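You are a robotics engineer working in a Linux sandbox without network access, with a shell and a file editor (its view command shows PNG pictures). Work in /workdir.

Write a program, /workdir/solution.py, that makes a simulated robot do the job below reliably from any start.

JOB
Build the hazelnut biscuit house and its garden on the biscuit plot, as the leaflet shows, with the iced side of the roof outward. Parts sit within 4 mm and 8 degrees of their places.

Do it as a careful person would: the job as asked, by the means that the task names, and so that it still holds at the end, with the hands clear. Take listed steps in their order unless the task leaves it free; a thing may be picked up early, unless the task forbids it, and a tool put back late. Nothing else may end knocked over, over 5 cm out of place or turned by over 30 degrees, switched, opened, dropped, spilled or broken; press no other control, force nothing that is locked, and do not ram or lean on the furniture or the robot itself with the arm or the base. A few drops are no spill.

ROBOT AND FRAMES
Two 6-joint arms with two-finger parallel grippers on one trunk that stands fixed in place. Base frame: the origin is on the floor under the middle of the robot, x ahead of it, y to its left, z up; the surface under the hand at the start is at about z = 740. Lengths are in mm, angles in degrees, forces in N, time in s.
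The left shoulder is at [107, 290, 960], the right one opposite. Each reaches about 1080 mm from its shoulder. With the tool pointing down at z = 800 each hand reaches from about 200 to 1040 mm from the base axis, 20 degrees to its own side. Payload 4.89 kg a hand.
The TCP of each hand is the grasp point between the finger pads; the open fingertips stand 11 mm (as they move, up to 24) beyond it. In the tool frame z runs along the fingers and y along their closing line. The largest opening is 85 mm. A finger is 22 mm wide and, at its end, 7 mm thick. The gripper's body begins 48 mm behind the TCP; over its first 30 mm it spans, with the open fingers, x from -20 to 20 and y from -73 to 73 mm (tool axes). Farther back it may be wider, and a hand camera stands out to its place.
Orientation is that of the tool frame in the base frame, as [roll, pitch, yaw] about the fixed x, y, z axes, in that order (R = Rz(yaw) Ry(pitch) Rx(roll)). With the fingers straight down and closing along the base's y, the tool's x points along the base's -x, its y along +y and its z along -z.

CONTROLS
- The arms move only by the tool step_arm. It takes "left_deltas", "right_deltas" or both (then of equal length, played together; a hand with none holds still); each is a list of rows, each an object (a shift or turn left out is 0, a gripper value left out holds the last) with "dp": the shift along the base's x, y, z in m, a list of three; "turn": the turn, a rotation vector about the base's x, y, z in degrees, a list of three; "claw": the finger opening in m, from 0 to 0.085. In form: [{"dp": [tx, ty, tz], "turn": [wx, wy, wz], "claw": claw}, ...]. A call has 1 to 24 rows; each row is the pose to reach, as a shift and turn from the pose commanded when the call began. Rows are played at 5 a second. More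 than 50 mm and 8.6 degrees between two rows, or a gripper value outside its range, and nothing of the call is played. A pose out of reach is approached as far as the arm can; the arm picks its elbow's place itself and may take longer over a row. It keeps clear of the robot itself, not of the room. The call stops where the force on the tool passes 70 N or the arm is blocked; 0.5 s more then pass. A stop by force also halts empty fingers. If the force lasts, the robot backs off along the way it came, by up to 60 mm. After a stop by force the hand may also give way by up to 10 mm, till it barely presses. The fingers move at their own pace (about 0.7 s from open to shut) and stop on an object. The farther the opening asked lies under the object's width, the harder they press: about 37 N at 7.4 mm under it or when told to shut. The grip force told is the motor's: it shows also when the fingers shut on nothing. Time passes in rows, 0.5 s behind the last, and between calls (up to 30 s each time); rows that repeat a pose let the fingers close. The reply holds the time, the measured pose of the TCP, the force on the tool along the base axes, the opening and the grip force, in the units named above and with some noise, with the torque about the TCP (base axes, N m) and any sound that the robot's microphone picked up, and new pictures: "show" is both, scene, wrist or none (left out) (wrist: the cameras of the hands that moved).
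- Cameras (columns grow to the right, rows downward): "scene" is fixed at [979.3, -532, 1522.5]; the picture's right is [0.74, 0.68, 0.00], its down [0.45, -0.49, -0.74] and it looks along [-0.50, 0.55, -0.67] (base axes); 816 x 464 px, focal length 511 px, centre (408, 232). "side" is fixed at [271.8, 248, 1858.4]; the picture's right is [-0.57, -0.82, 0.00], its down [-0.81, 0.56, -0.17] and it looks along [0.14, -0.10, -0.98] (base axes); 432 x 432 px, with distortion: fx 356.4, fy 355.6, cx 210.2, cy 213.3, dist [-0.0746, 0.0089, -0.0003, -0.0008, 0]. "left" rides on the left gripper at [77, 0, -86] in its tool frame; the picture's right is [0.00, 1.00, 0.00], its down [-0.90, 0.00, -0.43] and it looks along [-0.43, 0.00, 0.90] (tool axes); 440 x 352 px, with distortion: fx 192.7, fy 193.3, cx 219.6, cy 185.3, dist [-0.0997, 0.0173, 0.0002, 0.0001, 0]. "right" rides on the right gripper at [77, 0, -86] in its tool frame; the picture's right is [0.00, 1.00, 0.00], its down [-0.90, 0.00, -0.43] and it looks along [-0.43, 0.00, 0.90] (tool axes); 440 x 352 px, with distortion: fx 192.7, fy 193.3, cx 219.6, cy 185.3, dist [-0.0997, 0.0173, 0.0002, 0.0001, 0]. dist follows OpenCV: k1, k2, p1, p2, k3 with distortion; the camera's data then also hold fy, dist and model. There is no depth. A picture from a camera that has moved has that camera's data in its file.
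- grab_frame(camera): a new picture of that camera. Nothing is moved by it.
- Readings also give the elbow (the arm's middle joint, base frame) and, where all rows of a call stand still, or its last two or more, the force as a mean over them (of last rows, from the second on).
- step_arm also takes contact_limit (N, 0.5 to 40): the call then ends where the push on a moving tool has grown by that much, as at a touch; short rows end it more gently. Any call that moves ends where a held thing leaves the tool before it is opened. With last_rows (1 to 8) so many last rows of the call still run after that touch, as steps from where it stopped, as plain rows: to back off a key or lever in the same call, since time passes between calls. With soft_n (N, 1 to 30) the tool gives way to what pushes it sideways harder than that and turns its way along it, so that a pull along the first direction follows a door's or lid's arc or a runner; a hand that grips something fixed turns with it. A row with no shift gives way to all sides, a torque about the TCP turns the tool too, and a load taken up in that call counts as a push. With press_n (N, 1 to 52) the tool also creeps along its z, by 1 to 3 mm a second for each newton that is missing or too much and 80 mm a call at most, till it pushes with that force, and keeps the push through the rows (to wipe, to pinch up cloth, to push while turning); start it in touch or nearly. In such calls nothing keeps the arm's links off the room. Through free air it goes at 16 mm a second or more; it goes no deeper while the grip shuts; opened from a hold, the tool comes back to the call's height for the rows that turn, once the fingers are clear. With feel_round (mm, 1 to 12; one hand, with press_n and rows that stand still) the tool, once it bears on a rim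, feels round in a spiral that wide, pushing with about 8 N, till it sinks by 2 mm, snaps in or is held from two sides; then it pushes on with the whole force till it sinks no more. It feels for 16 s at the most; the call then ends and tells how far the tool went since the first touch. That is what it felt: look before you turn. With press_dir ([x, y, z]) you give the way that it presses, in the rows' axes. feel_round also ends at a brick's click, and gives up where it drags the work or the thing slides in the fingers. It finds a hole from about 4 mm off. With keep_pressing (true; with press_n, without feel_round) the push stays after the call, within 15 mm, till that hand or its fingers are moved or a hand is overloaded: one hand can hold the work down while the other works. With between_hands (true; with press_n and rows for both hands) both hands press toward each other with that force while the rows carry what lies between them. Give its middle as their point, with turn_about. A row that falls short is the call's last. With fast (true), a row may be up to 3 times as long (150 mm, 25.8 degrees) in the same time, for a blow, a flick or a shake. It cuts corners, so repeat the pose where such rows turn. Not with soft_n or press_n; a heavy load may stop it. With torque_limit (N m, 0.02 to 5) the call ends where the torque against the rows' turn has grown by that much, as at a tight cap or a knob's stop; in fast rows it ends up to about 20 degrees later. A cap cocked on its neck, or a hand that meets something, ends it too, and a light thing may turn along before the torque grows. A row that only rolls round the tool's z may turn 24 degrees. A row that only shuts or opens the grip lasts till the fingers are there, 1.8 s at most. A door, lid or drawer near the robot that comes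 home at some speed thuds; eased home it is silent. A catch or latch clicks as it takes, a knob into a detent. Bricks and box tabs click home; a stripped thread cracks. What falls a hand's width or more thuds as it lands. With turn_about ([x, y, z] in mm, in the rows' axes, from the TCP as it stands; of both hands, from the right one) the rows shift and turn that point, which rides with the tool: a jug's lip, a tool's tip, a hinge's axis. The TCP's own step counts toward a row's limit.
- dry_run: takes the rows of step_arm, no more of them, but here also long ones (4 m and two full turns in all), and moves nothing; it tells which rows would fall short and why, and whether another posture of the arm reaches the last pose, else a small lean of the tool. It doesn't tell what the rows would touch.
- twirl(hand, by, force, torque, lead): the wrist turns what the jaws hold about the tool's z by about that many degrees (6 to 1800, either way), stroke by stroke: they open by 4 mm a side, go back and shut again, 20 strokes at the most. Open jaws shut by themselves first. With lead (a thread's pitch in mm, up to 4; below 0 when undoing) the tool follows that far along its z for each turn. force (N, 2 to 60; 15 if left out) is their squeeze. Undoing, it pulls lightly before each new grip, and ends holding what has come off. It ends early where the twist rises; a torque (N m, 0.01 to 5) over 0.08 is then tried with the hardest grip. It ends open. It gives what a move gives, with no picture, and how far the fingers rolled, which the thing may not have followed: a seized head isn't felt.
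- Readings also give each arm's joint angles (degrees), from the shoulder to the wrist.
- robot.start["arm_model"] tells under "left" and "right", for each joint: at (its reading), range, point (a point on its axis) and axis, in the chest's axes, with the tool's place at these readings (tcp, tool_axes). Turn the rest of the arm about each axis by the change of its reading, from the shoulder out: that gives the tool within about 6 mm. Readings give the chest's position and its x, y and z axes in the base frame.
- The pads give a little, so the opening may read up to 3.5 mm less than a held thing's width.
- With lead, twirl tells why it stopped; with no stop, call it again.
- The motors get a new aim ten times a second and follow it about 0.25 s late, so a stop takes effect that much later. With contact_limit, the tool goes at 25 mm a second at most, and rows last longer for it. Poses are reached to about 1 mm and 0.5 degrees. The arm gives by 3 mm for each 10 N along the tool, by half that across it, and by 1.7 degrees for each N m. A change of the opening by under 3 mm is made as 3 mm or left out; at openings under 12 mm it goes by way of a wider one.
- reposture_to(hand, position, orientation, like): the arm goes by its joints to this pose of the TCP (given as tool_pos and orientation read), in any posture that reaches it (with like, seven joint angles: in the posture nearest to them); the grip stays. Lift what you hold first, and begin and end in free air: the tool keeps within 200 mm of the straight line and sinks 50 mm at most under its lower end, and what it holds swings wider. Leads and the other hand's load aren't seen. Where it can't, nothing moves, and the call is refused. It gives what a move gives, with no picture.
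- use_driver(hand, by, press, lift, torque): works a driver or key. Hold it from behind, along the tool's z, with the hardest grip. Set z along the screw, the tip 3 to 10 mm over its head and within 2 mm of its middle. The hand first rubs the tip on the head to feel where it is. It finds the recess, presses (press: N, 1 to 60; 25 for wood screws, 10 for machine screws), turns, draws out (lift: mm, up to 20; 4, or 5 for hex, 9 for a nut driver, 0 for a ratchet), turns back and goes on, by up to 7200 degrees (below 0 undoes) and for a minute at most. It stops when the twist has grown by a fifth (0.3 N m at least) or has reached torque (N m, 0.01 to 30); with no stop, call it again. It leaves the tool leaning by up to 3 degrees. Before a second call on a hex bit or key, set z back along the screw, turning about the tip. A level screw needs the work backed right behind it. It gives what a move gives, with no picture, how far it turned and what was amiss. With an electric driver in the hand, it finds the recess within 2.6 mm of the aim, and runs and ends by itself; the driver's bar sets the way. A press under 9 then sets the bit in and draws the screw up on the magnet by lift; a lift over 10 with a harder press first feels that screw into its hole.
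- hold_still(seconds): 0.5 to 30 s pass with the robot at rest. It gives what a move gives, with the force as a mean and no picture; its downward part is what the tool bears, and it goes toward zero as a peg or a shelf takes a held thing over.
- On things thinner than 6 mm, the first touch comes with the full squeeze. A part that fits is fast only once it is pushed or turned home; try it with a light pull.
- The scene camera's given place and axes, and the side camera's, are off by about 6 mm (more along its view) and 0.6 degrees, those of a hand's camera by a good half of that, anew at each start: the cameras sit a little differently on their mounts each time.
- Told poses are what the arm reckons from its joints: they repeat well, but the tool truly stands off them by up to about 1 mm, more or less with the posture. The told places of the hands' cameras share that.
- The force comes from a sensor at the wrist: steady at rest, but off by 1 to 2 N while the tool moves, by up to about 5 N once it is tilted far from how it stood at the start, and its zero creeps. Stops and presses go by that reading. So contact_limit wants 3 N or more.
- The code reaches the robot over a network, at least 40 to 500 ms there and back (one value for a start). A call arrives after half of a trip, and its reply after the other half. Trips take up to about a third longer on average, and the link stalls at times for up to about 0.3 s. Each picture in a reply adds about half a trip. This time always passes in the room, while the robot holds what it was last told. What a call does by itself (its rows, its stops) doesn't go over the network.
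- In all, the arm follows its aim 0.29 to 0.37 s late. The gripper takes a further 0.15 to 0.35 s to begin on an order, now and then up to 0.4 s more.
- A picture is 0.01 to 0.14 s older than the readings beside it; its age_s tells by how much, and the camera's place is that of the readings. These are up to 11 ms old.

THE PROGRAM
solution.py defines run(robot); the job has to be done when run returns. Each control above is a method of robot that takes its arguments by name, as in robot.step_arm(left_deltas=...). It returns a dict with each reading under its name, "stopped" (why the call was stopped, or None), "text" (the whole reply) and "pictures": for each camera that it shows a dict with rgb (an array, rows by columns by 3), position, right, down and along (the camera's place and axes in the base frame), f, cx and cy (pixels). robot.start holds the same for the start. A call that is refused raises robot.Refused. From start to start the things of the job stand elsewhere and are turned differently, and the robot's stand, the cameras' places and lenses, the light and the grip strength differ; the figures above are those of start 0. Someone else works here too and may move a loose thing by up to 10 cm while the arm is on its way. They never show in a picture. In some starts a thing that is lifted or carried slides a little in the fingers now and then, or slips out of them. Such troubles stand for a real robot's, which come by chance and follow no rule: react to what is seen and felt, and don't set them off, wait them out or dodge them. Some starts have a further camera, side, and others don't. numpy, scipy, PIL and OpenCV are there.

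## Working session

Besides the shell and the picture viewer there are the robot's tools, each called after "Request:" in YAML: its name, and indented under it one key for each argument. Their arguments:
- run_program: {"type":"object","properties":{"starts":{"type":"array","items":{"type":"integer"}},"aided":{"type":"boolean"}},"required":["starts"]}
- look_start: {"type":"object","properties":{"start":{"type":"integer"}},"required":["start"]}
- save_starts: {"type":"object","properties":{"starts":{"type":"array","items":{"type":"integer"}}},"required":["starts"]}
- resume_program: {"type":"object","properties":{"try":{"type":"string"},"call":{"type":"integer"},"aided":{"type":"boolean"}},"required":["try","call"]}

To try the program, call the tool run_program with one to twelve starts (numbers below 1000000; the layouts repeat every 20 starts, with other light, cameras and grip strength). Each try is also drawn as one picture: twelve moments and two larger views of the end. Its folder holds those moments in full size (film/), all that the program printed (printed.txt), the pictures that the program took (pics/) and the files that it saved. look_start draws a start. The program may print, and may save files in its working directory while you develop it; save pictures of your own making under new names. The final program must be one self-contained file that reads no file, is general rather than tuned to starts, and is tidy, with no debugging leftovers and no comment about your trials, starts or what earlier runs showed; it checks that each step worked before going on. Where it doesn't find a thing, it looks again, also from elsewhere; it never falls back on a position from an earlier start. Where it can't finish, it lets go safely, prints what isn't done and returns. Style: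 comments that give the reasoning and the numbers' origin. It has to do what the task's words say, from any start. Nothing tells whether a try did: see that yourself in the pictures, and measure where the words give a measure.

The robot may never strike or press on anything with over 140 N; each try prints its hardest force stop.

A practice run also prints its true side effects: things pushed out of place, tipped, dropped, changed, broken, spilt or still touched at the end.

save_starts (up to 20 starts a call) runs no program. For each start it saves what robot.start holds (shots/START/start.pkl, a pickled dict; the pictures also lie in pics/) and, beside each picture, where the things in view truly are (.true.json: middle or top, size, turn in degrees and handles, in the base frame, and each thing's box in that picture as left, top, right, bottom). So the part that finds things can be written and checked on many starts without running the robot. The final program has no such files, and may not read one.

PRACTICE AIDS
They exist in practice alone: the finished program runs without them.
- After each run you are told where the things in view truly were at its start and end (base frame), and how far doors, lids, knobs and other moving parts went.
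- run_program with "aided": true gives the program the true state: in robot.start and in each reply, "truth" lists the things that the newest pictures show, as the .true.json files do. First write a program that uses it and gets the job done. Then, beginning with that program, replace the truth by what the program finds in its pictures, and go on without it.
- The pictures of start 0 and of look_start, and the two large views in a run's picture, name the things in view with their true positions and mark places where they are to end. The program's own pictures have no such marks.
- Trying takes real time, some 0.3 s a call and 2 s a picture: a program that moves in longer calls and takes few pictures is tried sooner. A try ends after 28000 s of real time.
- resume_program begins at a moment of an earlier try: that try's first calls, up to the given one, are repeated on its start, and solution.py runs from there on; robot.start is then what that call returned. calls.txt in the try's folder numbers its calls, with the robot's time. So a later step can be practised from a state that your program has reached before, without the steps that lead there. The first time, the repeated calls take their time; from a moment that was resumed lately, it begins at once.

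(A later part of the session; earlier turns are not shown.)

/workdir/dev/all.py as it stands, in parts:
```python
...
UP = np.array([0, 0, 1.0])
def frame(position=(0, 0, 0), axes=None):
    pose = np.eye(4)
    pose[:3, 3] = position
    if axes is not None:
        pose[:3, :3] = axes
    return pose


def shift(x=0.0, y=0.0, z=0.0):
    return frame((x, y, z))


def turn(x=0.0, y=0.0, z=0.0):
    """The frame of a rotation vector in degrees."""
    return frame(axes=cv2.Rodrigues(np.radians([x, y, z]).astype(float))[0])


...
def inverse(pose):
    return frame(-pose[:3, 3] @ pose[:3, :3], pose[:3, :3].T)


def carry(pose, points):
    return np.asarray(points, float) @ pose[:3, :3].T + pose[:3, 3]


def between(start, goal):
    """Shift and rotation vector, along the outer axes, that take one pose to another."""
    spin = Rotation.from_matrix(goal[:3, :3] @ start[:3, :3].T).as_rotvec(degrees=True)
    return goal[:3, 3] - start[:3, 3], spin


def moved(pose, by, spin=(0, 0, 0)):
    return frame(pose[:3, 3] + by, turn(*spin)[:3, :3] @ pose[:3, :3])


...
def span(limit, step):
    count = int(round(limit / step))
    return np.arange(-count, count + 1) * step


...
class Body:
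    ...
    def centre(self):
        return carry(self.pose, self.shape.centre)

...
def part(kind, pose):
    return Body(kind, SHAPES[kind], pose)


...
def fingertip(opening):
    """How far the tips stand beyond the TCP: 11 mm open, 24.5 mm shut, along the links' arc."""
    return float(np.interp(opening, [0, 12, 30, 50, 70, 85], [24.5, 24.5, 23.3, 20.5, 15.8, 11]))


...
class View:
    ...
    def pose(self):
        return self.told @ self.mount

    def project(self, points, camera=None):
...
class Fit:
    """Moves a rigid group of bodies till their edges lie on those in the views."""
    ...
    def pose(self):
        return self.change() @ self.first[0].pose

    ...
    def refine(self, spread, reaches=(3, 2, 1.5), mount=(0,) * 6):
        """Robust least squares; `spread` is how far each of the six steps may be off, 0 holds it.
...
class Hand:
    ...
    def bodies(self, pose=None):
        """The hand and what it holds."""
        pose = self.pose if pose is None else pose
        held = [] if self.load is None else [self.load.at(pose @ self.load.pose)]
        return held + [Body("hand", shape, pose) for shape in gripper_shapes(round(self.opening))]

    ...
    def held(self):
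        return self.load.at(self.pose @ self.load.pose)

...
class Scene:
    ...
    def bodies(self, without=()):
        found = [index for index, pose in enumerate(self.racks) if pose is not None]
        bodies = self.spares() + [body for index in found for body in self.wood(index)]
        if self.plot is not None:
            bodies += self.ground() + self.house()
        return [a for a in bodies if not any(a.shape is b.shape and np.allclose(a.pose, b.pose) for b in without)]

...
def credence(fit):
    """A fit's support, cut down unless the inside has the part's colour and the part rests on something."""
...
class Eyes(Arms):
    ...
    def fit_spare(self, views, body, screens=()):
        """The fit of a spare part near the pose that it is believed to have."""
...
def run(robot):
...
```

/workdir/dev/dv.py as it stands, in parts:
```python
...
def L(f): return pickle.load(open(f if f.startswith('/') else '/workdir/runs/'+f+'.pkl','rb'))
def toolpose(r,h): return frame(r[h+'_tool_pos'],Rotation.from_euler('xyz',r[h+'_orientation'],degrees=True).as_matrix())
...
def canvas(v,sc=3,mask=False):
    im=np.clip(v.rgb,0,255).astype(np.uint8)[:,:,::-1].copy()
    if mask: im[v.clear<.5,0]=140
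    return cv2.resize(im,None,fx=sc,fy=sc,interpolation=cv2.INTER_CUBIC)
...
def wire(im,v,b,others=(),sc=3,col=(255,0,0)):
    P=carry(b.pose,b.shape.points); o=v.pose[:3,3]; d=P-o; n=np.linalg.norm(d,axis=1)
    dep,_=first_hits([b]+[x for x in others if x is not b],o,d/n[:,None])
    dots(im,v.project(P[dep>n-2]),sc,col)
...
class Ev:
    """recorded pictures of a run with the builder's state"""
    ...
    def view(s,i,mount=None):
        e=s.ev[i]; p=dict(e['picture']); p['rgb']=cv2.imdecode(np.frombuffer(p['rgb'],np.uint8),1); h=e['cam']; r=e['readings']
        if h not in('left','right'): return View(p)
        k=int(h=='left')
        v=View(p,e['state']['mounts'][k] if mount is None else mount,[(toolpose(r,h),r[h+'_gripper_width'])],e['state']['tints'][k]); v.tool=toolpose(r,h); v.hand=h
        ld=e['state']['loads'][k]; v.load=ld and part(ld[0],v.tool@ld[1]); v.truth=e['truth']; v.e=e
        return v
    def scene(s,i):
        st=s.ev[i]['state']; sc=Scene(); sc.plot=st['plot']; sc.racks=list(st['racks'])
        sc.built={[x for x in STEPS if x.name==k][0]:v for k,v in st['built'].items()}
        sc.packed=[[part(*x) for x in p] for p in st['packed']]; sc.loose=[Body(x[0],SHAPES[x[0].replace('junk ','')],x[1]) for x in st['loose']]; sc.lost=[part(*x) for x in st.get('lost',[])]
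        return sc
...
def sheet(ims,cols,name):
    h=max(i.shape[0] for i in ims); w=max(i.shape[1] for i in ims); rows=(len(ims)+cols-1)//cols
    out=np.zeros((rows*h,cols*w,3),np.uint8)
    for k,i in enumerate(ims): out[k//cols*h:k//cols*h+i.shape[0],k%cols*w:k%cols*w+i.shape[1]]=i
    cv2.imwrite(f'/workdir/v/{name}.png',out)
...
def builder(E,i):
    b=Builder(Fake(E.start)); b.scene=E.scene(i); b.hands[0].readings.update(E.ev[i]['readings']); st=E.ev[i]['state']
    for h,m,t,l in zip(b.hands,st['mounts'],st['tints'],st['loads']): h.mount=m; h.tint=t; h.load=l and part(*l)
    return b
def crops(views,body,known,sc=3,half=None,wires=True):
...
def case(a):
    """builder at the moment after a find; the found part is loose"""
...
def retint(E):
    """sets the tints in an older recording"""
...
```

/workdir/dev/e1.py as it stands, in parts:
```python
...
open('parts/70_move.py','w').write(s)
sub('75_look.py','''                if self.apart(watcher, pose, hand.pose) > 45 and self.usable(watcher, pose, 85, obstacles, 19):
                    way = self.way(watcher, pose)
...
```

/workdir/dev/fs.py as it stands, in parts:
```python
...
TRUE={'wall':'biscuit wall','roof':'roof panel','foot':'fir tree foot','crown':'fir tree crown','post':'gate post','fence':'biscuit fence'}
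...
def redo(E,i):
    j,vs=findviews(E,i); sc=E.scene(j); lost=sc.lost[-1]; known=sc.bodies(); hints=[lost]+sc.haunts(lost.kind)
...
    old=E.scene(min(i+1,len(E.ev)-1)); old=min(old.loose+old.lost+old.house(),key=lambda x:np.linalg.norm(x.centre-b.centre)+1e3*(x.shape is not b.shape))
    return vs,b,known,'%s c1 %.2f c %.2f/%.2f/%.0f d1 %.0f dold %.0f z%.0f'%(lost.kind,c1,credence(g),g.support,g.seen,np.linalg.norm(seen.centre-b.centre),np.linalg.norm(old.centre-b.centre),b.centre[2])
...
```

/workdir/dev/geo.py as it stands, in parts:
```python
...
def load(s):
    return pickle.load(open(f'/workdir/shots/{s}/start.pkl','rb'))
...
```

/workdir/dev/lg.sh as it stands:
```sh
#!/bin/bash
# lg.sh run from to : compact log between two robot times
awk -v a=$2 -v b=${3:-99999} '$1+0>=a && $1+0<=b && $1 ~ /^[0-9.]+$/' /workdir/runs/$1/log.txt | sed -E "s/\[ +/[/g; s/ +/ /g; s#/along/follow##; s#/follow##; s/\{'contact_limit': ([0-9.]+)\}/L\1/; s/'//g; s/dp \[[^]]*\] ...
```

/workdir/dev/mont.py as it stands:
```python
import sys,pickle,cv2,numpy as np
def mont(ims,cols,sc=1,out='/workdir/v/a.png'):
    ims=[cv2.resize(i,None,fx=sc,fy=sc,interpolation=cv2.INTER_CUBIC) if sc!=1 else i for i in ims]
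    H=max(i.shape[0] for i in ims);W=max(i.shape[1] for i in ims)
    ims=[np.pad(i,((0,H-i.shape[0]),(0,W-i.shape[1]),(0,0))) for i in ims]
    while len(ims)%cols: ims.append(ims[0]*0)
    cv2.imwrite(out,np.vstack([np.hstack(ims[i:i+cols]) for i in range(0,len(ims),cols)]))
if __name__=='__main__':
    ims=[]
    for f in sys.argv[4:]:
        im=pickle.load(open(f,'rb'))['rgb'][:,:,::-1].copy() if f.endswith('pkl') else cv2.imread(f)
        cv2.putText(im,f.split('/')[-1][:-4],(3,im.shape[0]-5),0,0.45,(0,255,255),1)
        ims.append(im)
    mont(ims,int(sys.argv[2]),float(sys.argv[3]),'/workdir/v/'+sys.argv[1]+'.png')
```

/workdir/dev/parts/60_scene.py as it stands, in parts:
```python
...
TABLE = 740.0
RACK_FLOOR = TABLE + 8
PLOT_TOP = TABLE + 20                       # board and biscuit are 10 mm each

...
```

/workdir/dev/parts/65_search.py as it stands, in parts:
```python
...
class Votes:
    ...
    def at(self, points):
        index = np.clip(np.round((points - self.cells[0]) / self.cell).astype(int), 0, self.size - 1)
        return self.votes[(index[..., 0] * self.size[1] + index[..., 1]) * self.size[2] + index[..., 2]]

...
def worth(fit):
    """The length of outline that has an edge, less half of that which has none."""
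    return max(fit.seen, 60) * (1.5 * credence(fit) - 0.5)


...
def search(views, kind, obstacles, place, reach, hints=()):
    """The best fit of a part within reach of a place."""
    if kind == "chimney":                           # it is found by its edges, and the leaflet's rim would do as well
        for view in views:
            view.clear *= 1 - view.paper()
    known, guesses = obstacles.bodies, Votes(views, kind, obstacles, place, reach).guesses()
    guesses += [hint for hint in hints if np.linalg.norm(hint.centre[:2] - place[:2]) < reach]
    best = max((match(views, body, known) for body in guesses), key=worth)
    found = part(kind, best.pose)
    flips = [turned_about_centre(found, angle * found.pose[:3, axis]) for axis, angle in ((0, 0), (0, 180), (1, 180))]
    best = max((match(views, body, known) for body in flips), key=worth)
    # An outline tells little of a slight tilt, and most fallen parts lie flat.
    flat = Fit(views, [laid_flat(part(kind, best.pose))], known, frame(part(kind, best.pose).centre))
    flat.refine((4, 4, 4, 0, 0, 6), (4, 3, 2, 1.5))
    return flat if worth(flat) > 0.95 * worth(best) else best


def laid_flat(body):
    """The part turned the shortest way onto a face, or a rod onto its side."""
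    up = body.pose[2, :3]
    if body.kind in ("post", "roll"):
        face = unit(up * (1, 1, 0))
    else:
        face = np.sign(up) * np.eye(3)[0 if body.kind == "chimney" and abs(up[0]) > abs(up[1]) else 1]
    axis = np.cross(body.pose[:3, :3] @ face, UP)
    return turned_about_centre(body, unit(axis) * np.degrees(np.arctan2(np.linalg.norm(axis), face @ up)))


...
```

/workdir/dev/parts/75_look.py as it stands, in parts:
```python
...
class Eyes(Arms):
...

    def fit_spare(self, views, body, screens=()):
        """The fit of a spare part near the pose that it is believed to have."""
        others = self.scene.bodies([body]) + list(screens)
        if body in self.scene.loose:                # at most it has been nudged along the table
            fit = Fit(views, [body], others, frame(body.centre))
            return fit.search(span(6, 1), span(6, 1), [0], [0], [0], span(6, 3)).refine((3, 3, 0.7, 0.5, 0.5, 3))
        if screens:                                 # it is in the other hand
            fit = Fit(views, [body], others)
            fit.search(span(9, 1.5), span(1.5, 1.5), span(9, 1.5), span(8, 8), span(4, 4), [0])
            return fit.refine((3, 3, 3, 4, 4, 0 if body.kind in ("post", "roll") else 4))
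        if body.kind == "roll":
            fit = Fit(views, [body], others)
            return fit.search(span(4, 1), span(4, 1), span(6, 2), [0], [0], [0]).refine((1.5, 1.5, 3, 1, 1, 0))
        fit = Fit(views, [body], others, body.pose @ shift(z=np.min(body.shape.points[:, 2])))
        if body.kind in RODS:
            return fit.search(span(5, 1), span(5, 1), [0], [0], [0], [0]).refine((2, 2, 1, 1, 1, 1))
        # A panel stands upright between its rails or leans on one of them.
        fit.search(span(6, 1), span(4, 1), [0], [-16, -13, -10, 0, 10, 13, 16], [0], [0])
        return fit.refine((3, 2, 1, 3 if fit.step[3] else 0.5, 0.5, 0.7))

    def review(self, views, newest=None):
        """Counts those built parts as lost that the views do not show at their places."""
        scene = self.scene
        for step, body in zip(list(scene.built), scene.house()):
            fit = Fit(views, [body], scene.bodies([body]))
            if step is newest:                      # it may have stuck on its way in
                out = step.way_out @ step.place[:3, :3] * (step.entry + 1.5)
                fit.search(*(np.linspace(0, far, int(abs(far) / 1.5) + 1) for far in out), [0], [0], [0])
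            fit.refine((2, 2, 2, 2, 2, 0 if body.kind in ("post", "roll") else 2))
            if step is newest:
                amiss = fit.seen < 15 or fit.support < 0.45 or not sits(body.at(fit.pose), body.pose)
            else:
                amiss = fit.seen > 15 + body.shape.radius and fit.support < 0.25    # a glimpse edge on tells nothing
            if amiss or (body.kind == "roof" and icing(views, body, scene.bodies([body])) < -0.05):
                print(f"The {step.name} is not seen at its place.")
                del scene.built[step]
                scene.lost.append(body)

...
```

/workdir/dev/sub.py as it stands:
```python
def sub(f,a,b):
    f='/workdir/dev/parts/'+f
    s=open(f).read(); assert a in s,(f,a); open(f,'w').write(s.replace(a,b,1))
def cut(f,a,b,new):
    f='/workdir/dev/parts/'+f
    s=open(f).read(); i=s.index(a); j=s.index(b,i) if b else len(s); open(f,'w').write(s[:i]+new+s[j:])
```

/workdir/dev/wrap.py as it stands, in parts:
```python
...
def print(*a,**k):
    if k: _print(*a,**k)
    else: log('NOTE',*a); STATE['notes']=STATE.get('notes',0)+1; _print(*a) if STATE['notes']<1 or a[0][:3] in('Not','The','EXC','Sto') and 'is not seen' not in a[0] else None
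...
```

```bash
cd /workdir/dev; F=1 W=170 ./lg.sh 027_start5 1060 1112 | grep -v "straight\|along" | cut -c1-150 | head -30;  F=1 W=170 ./lg.sh 027_start5 1255 1307 | grep -v "straight" | cut -c1-150; cat > e2.py <<'EOF'
from dv import *
E=retint(Ev('027_start5')); ims=[]
for i in (137,139,142,150,151,152): 
    sc=E.scene(i); v=E.view(i); L=[x for x in sc.loose+sc.lost if x.kind=='chimney']
    st=E.ev[i]['state']
    for h,l in zip(('right','left'),st['loads']):
        if l: L=[part(l[0],toolpose(E.ev[i]['readings'],h)@l[1])]
    if i<142: L=[x for x in E.scene(142).loose if x.kind=='chimney']
    im=canvas(v,3); wire(im,v,L[-1],[],3); c=(v.project(L[-1].centre)+.5)*3
    ims.append(cv2.resize(cv2.getRectSubPix(im,(520,520),(float(c[0]),float(c[1]))),(330,330),interpolation=cv2.INTER_AREA)); print(i,E.ev[i]['by'])
sheet(ims,3,'a')
EOF
python3 e2.py
```

```text
 1070.7 #445 picture 142 right seize/close_views/views/view
 1072.7 #447 picture 143 right seize/close_views/views/view
 1072.7 fit [pick, seize, fit_spare] chimney 1 step [0.15 -1.79 0.51 0.11 0.04 0.21] sup 0.76 seen 148
 1074.8 #449 r feel/follow 11 L4 -> [699.5 -299. 786.3] [-174.6 -0.3 91.5] F [-0.5 0.7 1.1] w 31.5 0.0 TOUCH 11
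 1079.6 #451 r feel/follow 11 L4 -> [700.8 -298.8 785.8] [-175. -0.1 91.9] F [0.8 0.2 0.5] w 31.5 0.1 TOUCH 11
 1084.4 #453 r feel/follow 11 L4 -> [698.5 -299.4 786.5] [-174.7 0.3 91.9] F [0.3 0.5 0.8] w 31.5 0.0 TOUCH 11
 1089.1 #455 r feel/follow 11 L4 -> [702. -299.2 784.2] [-175. 0. 92.1] F [0.1 1.1 1.4] w 31.5 0.3 TOUCH 11
 1094.0 #457 r feel/follow 11 L4 -> [697.2 -299.2 786.4] [-174.5 0.1 91.5] F [0. 0.9 0.8] w 31.5 0.0 TOUCH 11
 1098.7 #459 r feel/follow 11 L4 -> [702.1 -299.2 782.8] [-174.8 -0.3 91.6] F [0.3 0.8 2.2] w 31.5 0.2 
 1101.8 #460 r fingers/follow 2 -> [702.4 -299.5 782.9] [-175.2 -0.1 92. ] F [2.6 -0.9 2.3] w 24.0 26.7 
 1107.7 #461 r fingers/follow 2 -> [702.1 -299.7 782. ] [-175.1 -0.1 91.6] F [-0.3 -0.1 -0.3] w 31.5 0.2 
 1111.3 !!!!! TROUBLE the chimney was not gripped
 1111.3 NOTE Chimney: the chimney was not gripped.
 1111.3 #463 r fingers/follow 2 -> [701.6 -299.4 814.6] [-174.5 0.1 91.6] F [0. 0.6 -0.7] w 36.9 0.0 
 1260.5 #507 picture 150 right seize/close_views/views/view
 1260.5 #508 r along/follow 5 -> [751.2 -313.4 848.5] [-174.5 14.8 92.8] F [0.5 1.4 -0.3] w 31.5 0.0 
 1262.5 #509 picture 151 right seize/close_views/views/view
 1262.5 fit [pick, seize, fit_spare] chimney 1 step [-1.08 1.91 0.17 0.03 -0.05 0.63] sup 0.65 seen 178
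 1262.5 #510 r along/follow 5 -> [702.3 -283.6 827.2] [-174.9 15.1 93.6] F [1.1 1. 0.7] w 31.5 0.0 
 1264.6 #511 r feel/follow 14 L4 -> [699.3 -294.2 785.3] [-174.4 14.8 93.7] F [0.5 1.8 0.5] w 31.5 0.2 
 1268.2 #512 r fingers/follow 2 -> [699.2 -294. 785.8] [-174.5 14.8 93.7] F [0.6 2.7 1.9] w 18.3 5.1 
 1269.8 #513 r along/follow 5 -> [698.8 -294.2 823.6] [-174.4 14.8 93.7] F [0.9 1.6 0.2] w 18.3 4.7 
 1271.7 #514 r along/follow 14 -> [660. -249.6 833.1] [-179.7 -58.5 89.7] F [-4.1 -1.9 1.4] w 18.3 4.5 
 1275.5 #516 l along/follow 21 -> [615.1 -217.7 962. ] [-179.9 28.3 90.1] F [-2. 0.6 1.8] w 32.4 0.0 
 1280.7 #517 picture 152 left seize/close_views/views/view
 1280.7 #519 l along/follow 5 -> [704.7 -216.9 961.4] [180. 28.9 90. ] F [-2.4 0.7 1.6] w 32.4 0.0 
 1282.9 #520 picture 153 left seize/close_views/views/view
 1282.9 fit [hand_over, seize, fit_spare] chimney 1 step [-10.85 -0.71 -9.2 -8.15 4.82 -0.14] sup 0.44 seen 73
 1282.9 #521 l along/follow 7 -> [657.3 -193.4 901.9] [-174.2 36.4 91.4] F [-1.6 1.4 1.4] w 32.4 0.0 
 1285.4 #522 l feel/follow 8 L4 -> [655.6 -209. 879.1] [-174.3 36.9 91.7] F [-2. 1. 2.] w 32.4 0.1 
 1287.8 #523 l fingers/follow 2 -> [658.4 -208.1 879.8] [-174.8 36.8 91.3] F [3. 1.9 2.1] w 20.4 12.8 
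 1289.4 #524 r fingers/follow 2 -> [658.7 -249.5 833.1] [-179.1 -58.5 89.7] F [-4.3 -2.2 1.3] w 31.5 0.5 
 1291.4 #525 r along/follow 9 -> [660.8 -353.5 896.9] [179.6 -58.7 90.2] F [-3. -2.4 1.5] w 31.5 0.2 
 1294.0 #527 r along/follow 22 -> [350.5 -430.4 1100.4] [-179.8 0.2 179.8] F [0.3 0.6 0.1] w 85.2 0.1 
 1299.3 #528 l along/follow 24 -> [779.2 -114.9 928.8] [-176.8 12.4 175.5] F [0.6 -9.8 14.2] w 24.9 37.6 
 1306.0 #529 l along/follow 1 -> [777.4 -112.2 916.4] [-179.9 12.1 174.4] F [0.7 -14.3 7.8] w 26.4 43.2 
 1306.9 #530 picture 154 left work/work/build/view
 1306.9 fit [work, build, sight_plot] plot 1 step [-2.09 -1.25 -1.06 0.02 -0.01 0.09] sup 0.96 seen 105
 1306.9 #531 l feel/follow 15 L3 -> [776.8 -114.8 916.2] [-178. 12.2 175. ] F [-0.5 -8.1 1.4] w 24.0 34.0 TOUCH 3
137 ['find', 'look_about', 'views', 'view']
139 ['find', 'look_about', 'views', 'view']
142 ['seize', 'close_views', 'views', 'view']
150 ['seize', 'close_views', 'views', 'view']
151 ['seize', 'close_views', 'views', 'view']
152 ['seize', 'close_views', 'views', 'view']
```

View /workdir/v/a.png

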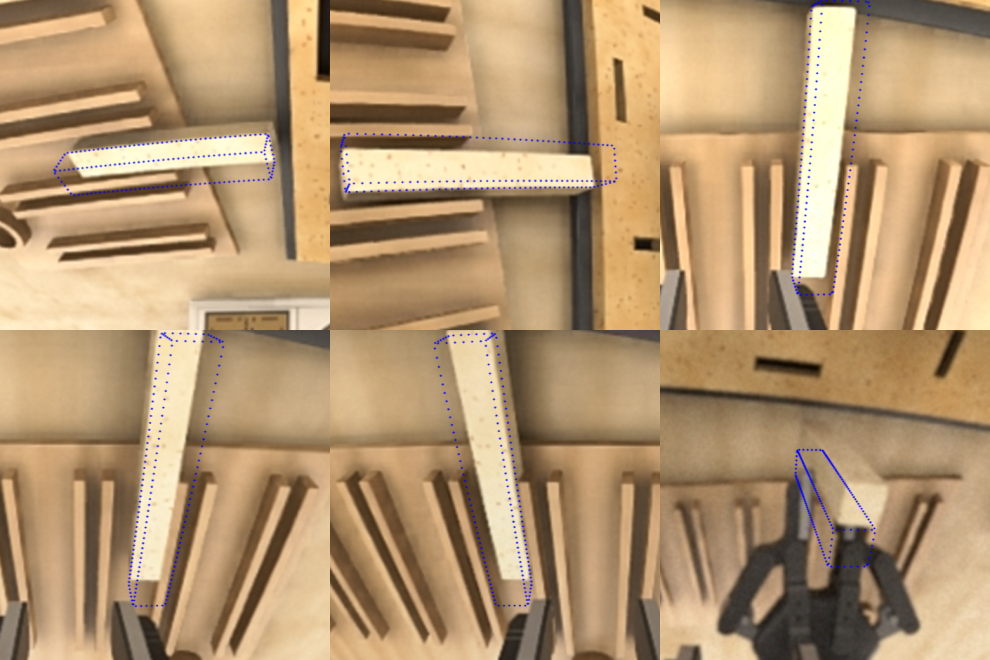

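```bash
cd /workdir/dev; cat parts/25_fit.py; cat fs.py
```

```text
FAINT = ("golden", "pale")      # too like the plot or the wood to go by colour alone: any edge counts


class Outline:
    """The edge points of a body that a view shows, in the body's frame.

    A part counts with its silhouette only, since its faces differ little in shade; the
    plot counts with all rims of its top, since its slots are dark from every side.
    """

    def __init__(self, view, body, others):
        shape, eye = body.shape, view.pose[:3, 3]
        sight = carry(inverse(body.pose), eye) - shape.points
        is_plot = shape is BISCUIT
        if is_plot:
            keep, outward = shape.normals_a[:, 2] > 0.5, shape.normals_b
        else:
            keep = (shape.normals_a * sight).sum(1) * (shape.normals_b * sight).sum(1) < 0
            outward = shape.normals_a + shape.normals_b
        points, tangents, outward, sight = (a[keep] for a in (shape.points, shape.tangents, outward, sight))
        aside = unit(np.cross(tangents, sight))
        aside *= np.sign((aside * outward).sum(1))[:, None]
        depth = np.linalg.norm(sight, axis=1)
        aside *= depth[:, None] / view.focal[0]                     # about one pixel

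        pixels = view.project(carry(body.pose, points))
        along = view.project(carry(body.pose, points + tangents)) - pixels
        normals = unit(along[:, ::-1] * [1, -1])
        normals *= np.sign(((view.project(carry(body.pose, points + aside)) - pixels) * normals).sum(1))[:, None]
        keep = lookup(view.clear, pixels) > 0.9

        bodies = [Body("board", BOARD, body.pose) if is_plot else body] + others
        hues = np.array([b.shape.colour for b in bodies] + [None], object)
        inner_depth, _ = first_hits(others, eye, unit(carry(body.pose, points - aside) - eye))
        outer_depth, outer = first_hits(bodies, eye, unit(carry(body.pose, points + 2 * aside) - eye))
        keep &= np.minimum(inner_depth, outer_depth) > depth - 2
        if is_plot:                                 # only against the dark board is a rim sharp
            keep &= np.array([b.shape is BOARD for b in bodies] + [False])[outer]
        else:
            # The shadows between the racks' rails look like biscuit, so edges there are left out.
            keep &= (hues[outer] != shape.colour) & (hues[outer] != "rail")
        self.view, self.body = view, body
        self.points, self.normals = points[keep], normals[keep]
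        # Points crowd on foreshortened edges; under 3 pixels apart they tell the same.
        self.weights = np.minimum(np.linalg.norm(along[keep], axis=1), 1.0)

    def contrast(self, poses):
        """For each pose of the body, how much more the inside is like it than the outside."""
        likeness = self.view.likeness(self.body.shape.colour)
        pixels = self.view.project(self.points @ np.swapaxes(poses[:, :3, :3], 1, 2) + poses[:, None, :3, 3])
        step = 1.5 * self.normals
        score = lookup(likeness, pixels - step) - lookup(likeness, pixels + step)
        if self.body.shape.colour in FAINT:
            jump = lookup(self.view.rgb, pixels - step) - lookup(self.view.rgb, pixels + step)
            score = score / 2 + np.minimum(np.linalg.norm(jump, axis=-1) / 80, 0.5)
        return score @ self.weights

    def find(self, pixels, reach):
        """The edge next to each pixel, along its normal, and whether there is one."""
        steps = span(reach + 2, 0.5)
        spots = pixels[:, None] + self.normals[:, None] * steps[:, None]
        sideways = self.normals[:, None, ::-1] * [1, -1]
        colours = sum(lookup(self.view.rgb, spots + k * sideways) for k in (-0.7, 0, 0.7)) / 3
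        like = lookup(self.view.likeness(self.body.shape.colour), spots)
        strength = np.linalg.norm(colours[:, 2:] + np.roll(colours, -1, 1)[:, 2:]
                                  - colours[:, :-2] - np.roll(colours, 1, 1)[:, :-2], axis=2)[:, 2:-2] / 3
        before, here, after = strength[:, :-2], strength[:, 1:-1], strength[:, 2:]
        falls = (like[:, :-6] - like[:, 6:])[:, 1:-1]
        if self.body.shape.colour in FAINT:
            falls = np.maximum(falls, 0) + 0.3
        merit = ((here >= before) & (here > after) & (here > 5) & (falls > 0.15)) * falls * np.sqrt(here)
        merit = merit * np.exp(-0.5 * (steps[4:-4] / reach) ** 2)
        rows, best = np.arange(len(pixels)), merit.argmax(1)
        a, b, c = before[rows, best], here[rows, best], after[rows, best]
        offset = steps[4:-4][best] + 0.25 * np.clip((a - c) / np.minimum(a - 2 * b + c, -1e-6), -1, 1)
        return pixels + self.normals * offset[:, None], merit[rows, best] > 0


class Fit:
    """Moves a rigid group of bodies till their edges lie on those in the views."""

    def __init__(self, views, bodies, others=(), about=None):
        self.views, self.first = views, pieces(bodies)
        self.others = pieces([b for b in others if b not in bodies])
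        self.about = frame(bodies[0].centre, bodies[0].pose[:3, :3]) if about is None else about
        self.step = np.zeros(12)                    # of the group about `about`, of the camera
        self.support = self.seen = 0.0

    def change(self, step=None):
        return self.about @ nudge((self.step if step is None else step)[:6]) @ inverse(self.about)

    @property
    def pose(self):
        return self.change() @ self.first[0].pose

    def outlines(self):
        bodies = [b.at(self.change() @ b.pose) for b in self.first]
        return [(old, Outline(view, new, [b for b in bodies if b is not new] + self.others))
                for view in self.views for old, new in zip(self.first, bodies)]

    def search(self, *ranges):
        """Tries every step of a grid (six lists of values) and takes the best."""
        steps = self.step[:6] + grid(*ranges)
        changes = np.tile(np.eye(4), (len(steps), 1, 1))
        changes[:, :3, :3] = Rotation.from_rotvec(steps[:, 3:], degrees=True).as_matrix()
        changes[:, :3, 3] = steps[:, :3]
        changes = self.about @ changes @ inverse(self.about)
        scores = sum(outline.contrast(changes @ body.pose) for body, outline in self.outlines())
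        self.step[:6] = steps[np.argmax(scores)]
        return self

    def refine(self, spread, reaches=(3, 2, 1.5), mount=(0,) * 6):
        """Robust least squares; `spread` is how far each of the six steps may be off, 0 holds it.

        Afterwards `seen` is the length of outline in view, in points, and `support` the share
        of it that has an edge within a pixel.
        """
        spread = np.array([*spread, *mount], float)
        free, prior = np.flatnonzero(spread), self.step.copy()
        for reach in reaches:
            outlines = [(body, outline) for body, outline in self.outlines() if len(outline.points)]
            if not outlines:
                self.support = self.seen = 0.0
                return self

            def pixels(step):
                change, camera = self.change(step), nudge(step[6:])
                return [o.view.project(carry(change @ body.pose, o.points), o.view.pose @ camera)
                        for body, o in outlines]

            edges, found = (np.concatenate(a) for a in zip(
                *(o.find(p, reach) for (_, o), p in zip(outlines, pixels(self.step)))))
            normals, weights = (np.concatenate(a) for a in zip(*((o.normals, o.weights) for _, o in outlines)))

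            def misses(step):
                return ((np.concatenate(pixels(step)) - edges) * normals).sum(1)

            miss = misses(self.step)
            slopes = np.array([(misses(self.step + 0.05 * np.eye(12)[k]) - miss) / 0.05 for k in free])
            slopes, update = slopes.reshape(len(free), len(miss)), np.zeros(len(free))
            for scale in np.array([1.0, 0.6, 0.4, 0.3, 0.25]) * reach:
                # Neighbouring points share their errors, so each counts as good to one pixel only.
                trust = slopes * weights * found / (1 + ((miss + update @ slopes) / scale) ** 2) ** 2
                stiffness = 1 / spread[free] ** 2
                update = np.linalg.solve(trust @ slopes.T + np.diag(stiffness),
                                         stiffness * (prior - self.step)[free] - trust @ miss)
            self.step[free] += update
            self.seen = weights.sum()
            self.support = weights @ (found & (abs(miss + update @ slopes) < 1.0)) / self.seen
        return self

# fs.py every : redo recorded finds offline; compare with truth / old result
from dv import *
import re
TRUE={'wall':'biscuit wall','roof':'roof panel','foot':'fir tree foot','crown':'fir tree crown','post':'gate post','fence':'biscuit fence'}
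def finds(r):
    return [(int(m.group(2)),m.group(1)) for l in open(f'/workdir/runs/{r}/log.txt') for m in [re.search(r'NOTE found (.*?) \[.*pictures to (\d+)',l)] if m]
def findviews(E,i):
    j=i
    while 'find' in E.ev[j-1]['by'] and E.ev[j-1]['step']==E.ev[i]['step'] and i-j<9: j-=1
    return j,[E.view(k) for k in range(j,i+1)]
def redo(E,i):
    j,vs=findviews(E,i); sc=E.scene(j); lost=sc.lost[-1]; known=sc.bodies(); hints=[lost]+sc.haunts(lost.kind)
    f=search(vs[:5],lost.kind,sc.among(known),lost.centre[:2],170,hints); c1=credence(f); seen=lost.at(f.pose)
    g=search(vs,lost.kind,sc.among(known),seen.centre,100,hints+[seen]); b=lost.at(g.pose)
    old=E.scene(min(i+1,len(E.ev)-1)); old=min(old.loose+old.lost+old.house(),key=lambda x:np.linalg.norm(x.centre-b.centre)+1e3*(x.shape is not b.shape))
    return vs,b,known,'%s c1 %.2f c %.2f/%.2f/%.0f d1 %.0f dold %.0f z%.0f'%(lost.kind,c1,credence(g),g.support,g.seen,np.linalg.norm(seen.centre-b.centre),np.linalg.norm(old.centre-b.centre),b.centre[2])
if __name__=='__main__':
  for r in sys.argv[1:]:
    E=retint(Ev(r)); last=None; n=0
    for i,kind in finds(r):
        n=n+1 if last==(kind,E.ev[i]['step']) else 0; last=(kind,E.ev[i]['step'])
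        if n<1 or kind=='chimney' and n<4: print(r[9:],i,redo(E,i)[3],flush=True)
```

```bash
cd /workdir/dev; cat > e3.py <<'EOF'
from sub import *
cut('65_search.py','    # An outline tells little of a slight tilt','def laid_flat(body):','''    # An outline tells little of a slight tilt, and most fallen parts lie flat on the table, a rack or the plot.
    flat, flats = laid_flat(part(kind, best.pose)), []
    for level in (TABLE, RACK_FLOOR, RAIL_TOP, PLOT_TOP):
        body = flat.at(moved(flat.pose, UP * (level - carry(flat.pose, flat.shape.points)[:, 2].min())))
        fit = Fit(views, [body], known, frame(body.centre))
        flats.append(fit.search(span(9, 1.5), span(9, 1.5), [0], [0], [0], span(4, 2)).refine((3, 3, 1, 0, 0, 4)))
    flat = max(flats, key=worth)
    return flat if worth(flat) > 0.95 * worth(best) else best


''')
sub('60_scene.py','PLOT_TOP = ','RAIL_TOP = RACK_FLOOR + 8\nPLOT_TOP = ')
EOF
python3 e3.py; cat > e2.py <<'EOF'
from fs import *
for a in sys.argv[1:]:
    r,i=a.split(':'); i=int(i); E=retint(Ev(r.replace('s','_start'))); t=time.time(); vs,b,known,txt=redo(E,i)
    tr=[np.array(x['centre'])-b.centre for x in E.ev[i]['truth'] or [] if x['name']==TRUE.get(b.kind,b.kind)]
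    print(a,txt,'err',min(tr,key=np.linalg.norm).round(1) if tr else None,'%.0fs'%(time.time()-t),flush=True)
EOF
(python3 e2.py 027s5:141 027s5:162 027s5:171 027s5:209 027s5:241 027s5:273 027s2:112 027s2:176 027s2:131 > o1.txt & python3 e2.py 027s11:179 027s11:269 027s11:296 027s11:338 027s11:355 027s11:27 027s12:86 027s12:264 027s12:149 > o2.txt; wait); cat o1.txt o2.txt
```

```text
027s5:141 chimney c1 0.63 c 0.65/0.65/551 d1 88 dold 37 z757 err None 18s
027s5:162 chimney c1 0.85 c 0.91/0.91/275 d1 4 dold 75 z766 err None 20s
027s5:171 chimney c1 0.63 c 0.48/0.48/83 d1 1 dold 192 z756 err None 18s
027s5:209 foot c1 0.00 c 0.00/0.00/0 d1 98 dold 107 z798 err [ 52.2  91.1 -19.2] 17s
027s5:241 foot c1 0.77 c 0.77/0.77/604 d1 1 dold 0 z748 err [-0.9  0.8  0.5] 18s
027s5:273 foot c1 0.79 c 0.81/0.81/616 d1 0 dold 0 z748 err [-1.5  0.3  0.3] 18s
027s2:112 door c1 0.92 c 0.93/0.93/379 d1 1 dold 0 z750 err None 17s
027s2:176 roll c1 0.21 c 0.81/0.81/448 d1 51 dold 20 z746 err None 20s
027s2:131 roof c1 0.56 c 0.62/0.62/643 d1 1 dold 0 z798 err [ 0.1 -1.1  0. ] 22s
027s11:179 crown c1 0.71 c 0.77/0.77/571 d1 1 dold 0 z764 err [-0.4  1.6 -1. ] 19s
027s11:269 fence c1 0.86 c 0.85/0.85/493 d1 0 dold 0 z748 err [-0.1  0.5 -0. ] 20s
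027s11:296 fence c1 0.80 c 0.82/0.82/570 d1 0 dold 0 z743 err [-0.5  0.1 -0.1] 19s
027s11:338 fence c1 0.93 c 0.90/0.90/430 d1 0 dold 0 z760 err [ 44.  -58.2  10.8] 18s
027s11:355 post c1 0.84 c 0.88/0.88/447 d1 0 dold 0 z746 err [ 0.3  0.3 -0.2] 23s
027s11:27 wall c1 0.64 c 0.69/0.69/1189 d1 0 dold 0 z755 err [-1.   0.1  0. ] 20s
027s12:86 roof c1 0.83 c 0.84/0.84/1411 d1 0 dold 0 z756 err [ 0.4  1.2 -0.2] 20s
027s12:264 post c1 0.84 c 0.85/0.85/345 d1 0 dold 45 z755 err [ 0.8  0.5 -0.6] 22s
027s12:149 foot c1 0.79 c 0.80/0.80/243 d1 0 dold 45 z770 err [ 0.6 -0.4 -0.7] 17s
```

```bash
cd /workdir/dev; cat > fv.py <<'EOF'
# fv.py case... : redo finds and draw them
from fs import *
ims=[]
for a in sys.argv[1:]:
    r,i=a.split(':'); i=int(i); E=retint(Ev(r.replace('s','_start'))); vs,b,known,txt=redo(E,i); print(a,txt,b.centre.round())
    ims+=crops([vs[k] for k in (0,-4,-2,-1)],b,known)
sheet(ims,4,'a')
EOF
python3 fv.py 027s5:141; echo CROWN; F=1 W=150 ./lg.sh 027_start11 1540 2330 | grep "fit_spare\|TROUB\|seize/feel\|r feel\|l feel\|grip\|found" | head -50
```

```text
027s5:141 chimney c1 0.63 c 0.65/0.65/551 d1 88 dold 37 z757 [ 696. -264.  757.]
CROWN
 1560.9 fit [pick, seize, fit_spare] crown 1 step [0.27 0.73 0.05 -0.01 -0.01 -0.04] sup 0.87 seen 170
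 1564.1 #640 l feel/follow 7 L4 -> [617.5 114.3 781.2] [-179.7 0.1 88.5] F [0.4 -0.4 1.6] w 66.0 0.0 
 1605.2 fit [hand_over, seize, fit_spare] crown 1 step [1.03 -2.9 -7.99 1.01 -0.92 1.99] sup 0.30 seen 90
 1605.2 !!!!! TROUBLE the crown is not seen where it should be
 1616.3 #666 l feel/follow 17 L3 -> [617. 113.9 781.3] [-179.9 0.2 88.8] F [-0.1 -0.4 1.2] w 51.6 4.1 TOUCH 13
 1677.6 NOTE found crown [616. 77. 764.] up [-0. -1. 0.] err [-0.1 0.8 -1.5] pictures to 193
 1705.1 fit [pick, seize, fit_spare] crown 1 step [-0.25 0.4 0.16 -0.07 0.02 -1.21] sup 0.70 seen 149
 1708.1 #699 l feel/follow 7 L4 -> [618.1 116.9 784.6] [-179. 25.8 88.5] F [-0.2 0.2 0.7] w 66.4 0.1 
 1757.8 fit [hand_over, seize, fit_spare] crown 1 step [-2.47 2.53 -1.47 0.39 -3.45 -1.16] sup 0.29 seen 99
 1757.8 !!!!! TROUBLE the crown is not seen where it should be
 1774.6 #729 l feel/follow 15 L3 -> [617.8 117. 783.4] [-179.3 25.8 88.5] F [-0.7 0.4 0.9] w 51.6 4.0 TOUCH 13
 1835.5 NOTE found crown [617. 77. 764.] up [-0. -1. 0.] err [0.4 0.7 -1.3] pictures to 207
 1859.9 fit [pick, seize, fit_spare] crown 1 step [-0.29 -0.07 -0.04 -0.07 0.01 -0.96] sup 0.75 seen 147
 1862.6 #762 l feel/follow 7 L4 -> [618.2 115.6 784.4] [-178.9 25.6 88.6] F [-0.6 0.6 0.4] w 66.4 0.0 
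 1917.1 fit [hand_over, seize, fit_spare] crown 1 step [-2.75 2.72 -0.83 0.19 -3.55 -1.01] sup 0.25 seen 98
 1917.1 !!!!! TROUBLE the crown is not seen where it should be
 1933.8 #794 l feel/follow 16 L3 -> [618.4 115.9 783.9] [-179.2 25.5 88.5] F [-0.1 0.5 0. ] w 51.6 4.1 TOUCH 13
 1995.0 NOTE found crown [616. 78. 764.] up [-0. 1. -0.] err [0.6 0.4 -1.2] pictures to 221
 2021.0 fit [pick, seize, fit_spare] crown 1 step [-0.07 -0.24 0.27 -0.03 0.01 -1.07] sup 0.59 seen 148
 2023.8 #827 l feel/follow 7 L4 -> [618.4 116.4 784.4] [-179. 26.1 88. ] F [-0.4 -0.1 0.1] w 66.4 0.0 
 2064.7 fit [hand_over, seize, fit_spare] crown 1 step [-2.18 -2.49 0.17 1.17 -4.75 -0.17] sup 0.31 seen 102
 2067.5 #850 r feel/follow 10 L4 -> [452.2 -91.3 834.7] [118.3 2. 175.3] F [0.8 1.2 0.8] w 20.8 0.1 TOUCH 6
 2071.1 !!!!! TROUBLE the fingers met something on their way to the crown
 2081.7 #856 l feel/follow 16 L3 -> [618.4 116.7 783.7] [-179. 26. 88.1] F [-0.6 0.9 0.9] w 51.6 5.5 TOUCH 13
 2142.8 NOTE found crown [617. 79. 764.] up [0. -1. 0.] err [0.1 1.4 -1.2] pictures to 235
 2167.6 fit [pick, seize, fit_spare] crown 1 step [-0.54 0.47 0.05 -0.04 0.02 -1.48] sup 0.65 seen 148
 2170.3 #889 l feel/follow 7 L4 -> [618.4 118.6 784.9] [-178.9 25.8 88.1] F [-0.9 0.4 0.7] w 66.4 0.1 
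 2216.2 fit [hand_over, seize, fit_spare] crown 1 step [-2.79 3. -0.59 -0.6 -4.04 3.07] sup 0.33 seen 102
 2219.1 #913 r feel/follow 10 L4 -> [535.7 -157.7 835.1] [-119.9 -0.8 40. ] F [0.3 0.9 0.3] w 21.6 0.1 TOUCH 6
 2222.7 !!!!! TROUBLE the fingers met something on their way to the crown
 2238.1 #920 l feel/follow 15 L3 -> [617.5 118.5 783.9] [-178.9 25.5 88.1] F [-1.2 0.5 0.4] w 51.6 4.3 TOUCH 13
 2298.9 NOTE found crown [616. 80. 764.] up [-0. -1. 0.] err [-0.1 0.7 -1.2] pictures to 249
 2323.6 fit [pick, seize, fit_spare] crown 1 step [-0.13 0.4 0.06 -0.08 0.01 -1.22] sup 0.72 seen 149
 2326.6 #953 l feel/follow 7 L4 -> [618.1 118.5 785.1] [-177.6 24.3 88.8] F [-1.2 0.5 0.4] w 66.4 0.0 
```

View /workdir/v/a.png

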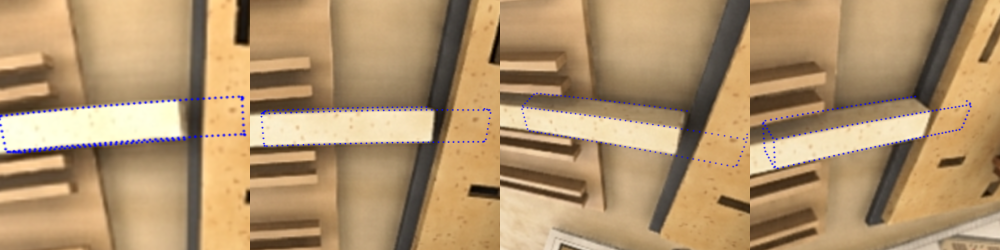

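```bash
cd /workdir/dev; cat > e2.py <<'EOF'
from fs import *
E=retint(Ev('027_start5')); vs,b,known,txt=redo(E,141)
f=Fit(vs,[b],known).search([0],[0],span(66,1.5),[0],[0],[0]); print(f.step[:3]); f.refine((2,2,3,1,1,1)); print(f.support,f.seen,credence(f),worth(f))
for dz in range(-48,49,8):
    g=Fit(vs,[b.at(b.pose@shift(z=dz))],known).refine((2,2,4,1,1,1),(4,3,2,1.5)); print(dz,g.step[2].round(1),'%.2f %.0f %.2f %.0f'%(g.support,g.seen,credence(g),worth(g)))
EOF
python3 e2.py & cat > ho.py <<'EOF'
# ho.py run... : redo hand-over fits
from dv import *
def handovers(E):
    idx=[i for i,e in enumerate(E.ev) if 'seize' in e['by'] and any(e['state']['loads'])]
    groups=[]
    for i in idx:
        if groups and groups[-1][-1]==i-1: groups[-1].append(i)
        else: groups.append([i])
    return groups
def setup(E,g):
    b=builder(E,g[-1]); giver=[h for h in b.hands if h.load][0]
    return b,giver,[E.view(i) for i in g]
if __name__=='__main__':
    E=retint(Ev(sys.argv[1])); ims=[]
    for g in handovers(E):
        if g[0] in map(int,sys.argv[2:]):
            b,giver,vs=setup(E,g); body=giver.held; others=b.scene.bodies()+giver.bodies()[1:]
            ims+=crops(vs,body,others)
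            f=b.fit_spare(vs,body,giver.bodies()[1:]) if not hasattr(b,'fit_held') else b.fit_held(vs,giver); print(g,f.step[:6],f.support,f.seen)
            ims+=crops(vs,body.at(f.pose),others)
    print([g[0] for g in handovers(E)])
    if ims: sheet(ims,4,'a')
EOF
python3 ho.py 027_start11 182 196; wait
```

```text
[182, 183] [ 0.75 -2.84 -6.83  0.49 -1.21  1.31] 0.2860903910140002 91.90584992763316
[196, 197] [-2.5   2.47 -1.54  0.44 -3.45 -1.15] 0.28973274842266244 98.90558849926705
[32, 182, 196, 210, 224, 238, 252, 280, 299, 358]
[ 0.  0. 33.]
0.8521978096855239 530.172755645898 0.8521978096855239 412.63171385161013
-48 -0.2 0.51 484 0.51 131
-40 -0.3 0.53 500 0.53 147
-32 0.3 0.56 520 0.56 175
-24 0.6 0.55 535 0.55 174
-16 -0.7 0.57 518 0.57 182
-8 -1.3 0.63 539 0.63 239
0 -0.1 0.63 549 0.63 247
8 1.3 0.67 559 0.67 283
16 -1.3 0.68 566 0.68 293
24 -0.9 0.71 586 0.71 329
32 0.8 0.85 524 0.85 410
40 -0.1 0.66 582 0.66 288
48 -0.7 0.63 561 0.63 251
```

View /workdir/v/a.png

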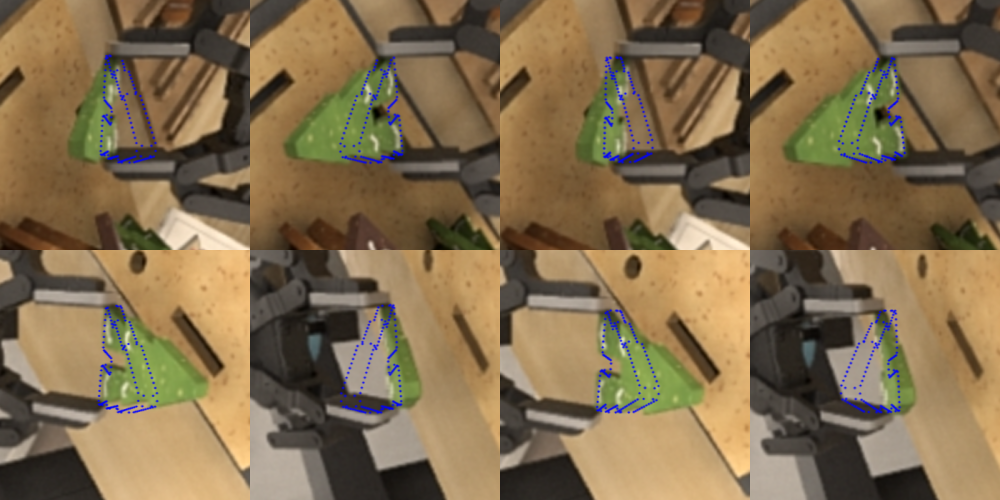

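```bash
cd /workdir/dev; cat > e3.py <<'EOF'
from sub import *
sub('65_search.py','''    flat = max(flats, key=worth)
    return flat if worth(flat) > 0.95 * worth(best) else best
''','''    flat = max(flats, key=worth)
    if worth(flat) > 0.95 * worth(best):
        best = flat
    if kind in ("roll", "chimney"):                 # only their small ends tell where they lie lengthwise
        along = Fit(views, [part(kind, best.pose)], known).search([0], [0], span(66, 1.5), [0], [0], [0])
        best = max(best, along.refine((2, 2, 3, 1, 1, 0)), key=worth)
    return best
''')
cut('75_look.py','    def fit_spare(self, views, body, screens=()):','        if body.kind == "roll":\n            fit = Fit','''    def fit_spare(self, views, body):
        """The fit of a spare part near the pose that it is believed to have."""
        others = self.scene.bodies([body])
        if body in self.scene.loose:                # at most it has been nudged along the table
            fit = Fit(views, [body], others, frame(body.centre))
            return fit.search(span(6, 1), span(6, 1), [0], [0], [0], span(6, 3)).refine((3, 3, 0.7, 0.5, 0.5, 3))
''')
sub('75_look.py','''    def review(self, views, newest=None):''','''    def fit_held(self, views, hand):
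        """The fit of a part in a hand; it may have slid along the pads and swung about the line between them."""
        load, *gripper = hand.bodies()
        others, fits = self.scene.bodies() + gripper, []
        pinch = hand.pose @ shift(z=fingertip(hand.opening) - min(hand.depth / 2, 12))
        for swing in span(45, 15):
            fit = Fit(views, [load.at(pinch @ turn(y=swing) @ inverse(pinch) @ load.pose)], others, pinch)
            fit.search(span(14, 2), span(1.5, 1.5), span(14, 2), [0], span(7.5, 2.5), [0])
            fits.append(fit.refine((3, 1.5, 3, 2, 4, 2), (4, 3, 2, 1.5)))
        return max(fits, key=worth)

    def review(self, views, newest=None):''')
EOF
python3 e3.py; cat > e2.py <<'EOF'
from ho import *
for r in sys.argv[1:]:
    E=retint(Ev(r))
    for g in handovers(E):
        b,giver,vs=setup(E,g); t=time.time(); f=b.fit_held(vs,giver); by,spin=between(inverse(giver.pose)@giver.held.pose@frame(giver.load.shape.centre),inverse(giver.pose)@f.pose@frame(giver.load.shape.centre))
        print(r[9:],g[0],giver.load.kind[:6],'w%.0f'%giver.opening,by.round(),spin.round(),'%.2f %.2f %.0f'%(f.support,credence(f),f.seen),'%.0fs'%(time.time()-t),flush=True)
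EOF
(python3 e2.py 027_start11 027_start2 027_start9 > o1.txt & python3 e2.py 027_start12 027_start4 027_start5 > o2.txt; wait); cat o1.txt o2.txt
```

```text
11 32 wall w74 [ 2. -1. -4.] [ 0. -4. -0.] 0.88 0.88 198 3s
11 182 crown w52 [ 3.  1. 13.] [-1. 19. -0.] 0.79 0.79 111 2s
11 196 crown w52 [7. 2. 9.] [-1. 17. -0.] 0.77 0.77 112 1s
11 210 crown w52 [7. 1. 9.] [-1. 17. -0.] 0.80 0.80 108 2s
11 224 crown w52 [6. 1. 7.] [-1. 14. -0.] 0.79 0.79 108 2s
11 238 crown w52 [7. 1. 7.] [-2. 13. -0.] 0.89 0.89 105 2s
11 252 crown w52 [4. 1. 2.] [-2.  5. -0.] 0.77 0.77 96 1s
11 280 fence w60 [-0.  0.  6.] [ -0. -10.  -0.] 0.80 0.80 83 1s
11 299 fence w60 [ 1. -1. -1.] [1. 1. 1.] 0.90 0.90 86 1s
11 358 post w12 [5. 1. 0.] [-0.  1. -0.] 0.85 0.85 79 1s
2 115 door w28 [1. 1. 1.] [ 0.  0. -0.] 0.80 0.80 50 1s
2 134 roof w18 [ 2. -0.  0.] [ 2.  9. -0.] 0.83 0.83 207 3s
2 152 roof w82 [-1. -0. -0.] [-0. -7. -0.] 0.94 0.94 143 3s
9 101 wall w64 [-1. -1. -1.] [ 0.  0. -0.] 0.96 0.96 128 2s
12 89 roof w17 [2. 0. 1.] [-1.  1.  0.] 0.90 0.90 192 3s
12 170 foot w52 [ 1.  1. -1.] [-1. -3.  0.] 0.81 0.81 90 1s
12 303 post w12 [-5. -0.  6.] [ 0. -0. -0.] 0.89 0.89 53 1s
4 79 wall w74 [-5. -2. 16.] [ -0. -39.   0.] 0.82 0.82 203 3s
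4 93 wall w74 [ 1. -1. -1.] [-0.  0.  1.] 0.74 0.74 185 3s
4 125 wall w74 [-1. -1.  0.] [-0.  0.  0.] 0.80 0.80 201 3s
4 144 doorwa w50 [-1.  1.  3.] [ 2. -3.  0.] 0.87 0.87 200 4s
4 203 door w28 [ 2. -0. -3.] [0. 6. 0.] 0.74 0.74 48 1s
4 287 foot w44 [-2.  0.  0.] [-0.  0.  1.] 0.85 0.85 74 2s
5 93 roof w17 [-0. -1.  1.] [-1. -0. -0.] 0.82 0.82 185 4s
5 113 roof w82 [-2. -0.  3.] [-0. -2. -0.] 0.71 0.71 162 2s
5 152 chimne w18 [1. 0. 7.] [-0. 21. -0.] 0.45 0.45 125 2s
5 212 foot w52 [ 1. -1.  1.] [ 0. -1. -1.] 0.81 0.81 71 1s
5 244 foot w52 [-2. -0.  2.] [-0. -0.  0.] 0.73 0.73 64 1s
5 276 foot w52 [-2.  0.  1.] [-1. -1. -1.] 0.81 0.81 69 1s
5 308 foot w52 [-1. -0.  1.] [ 0. -1. -0.] 0.73 0.73 74 1s
5 340 foot w44 [-2.  1.  1.] [ 1.  1. -0.] 0.67 0.67 80 1s
```

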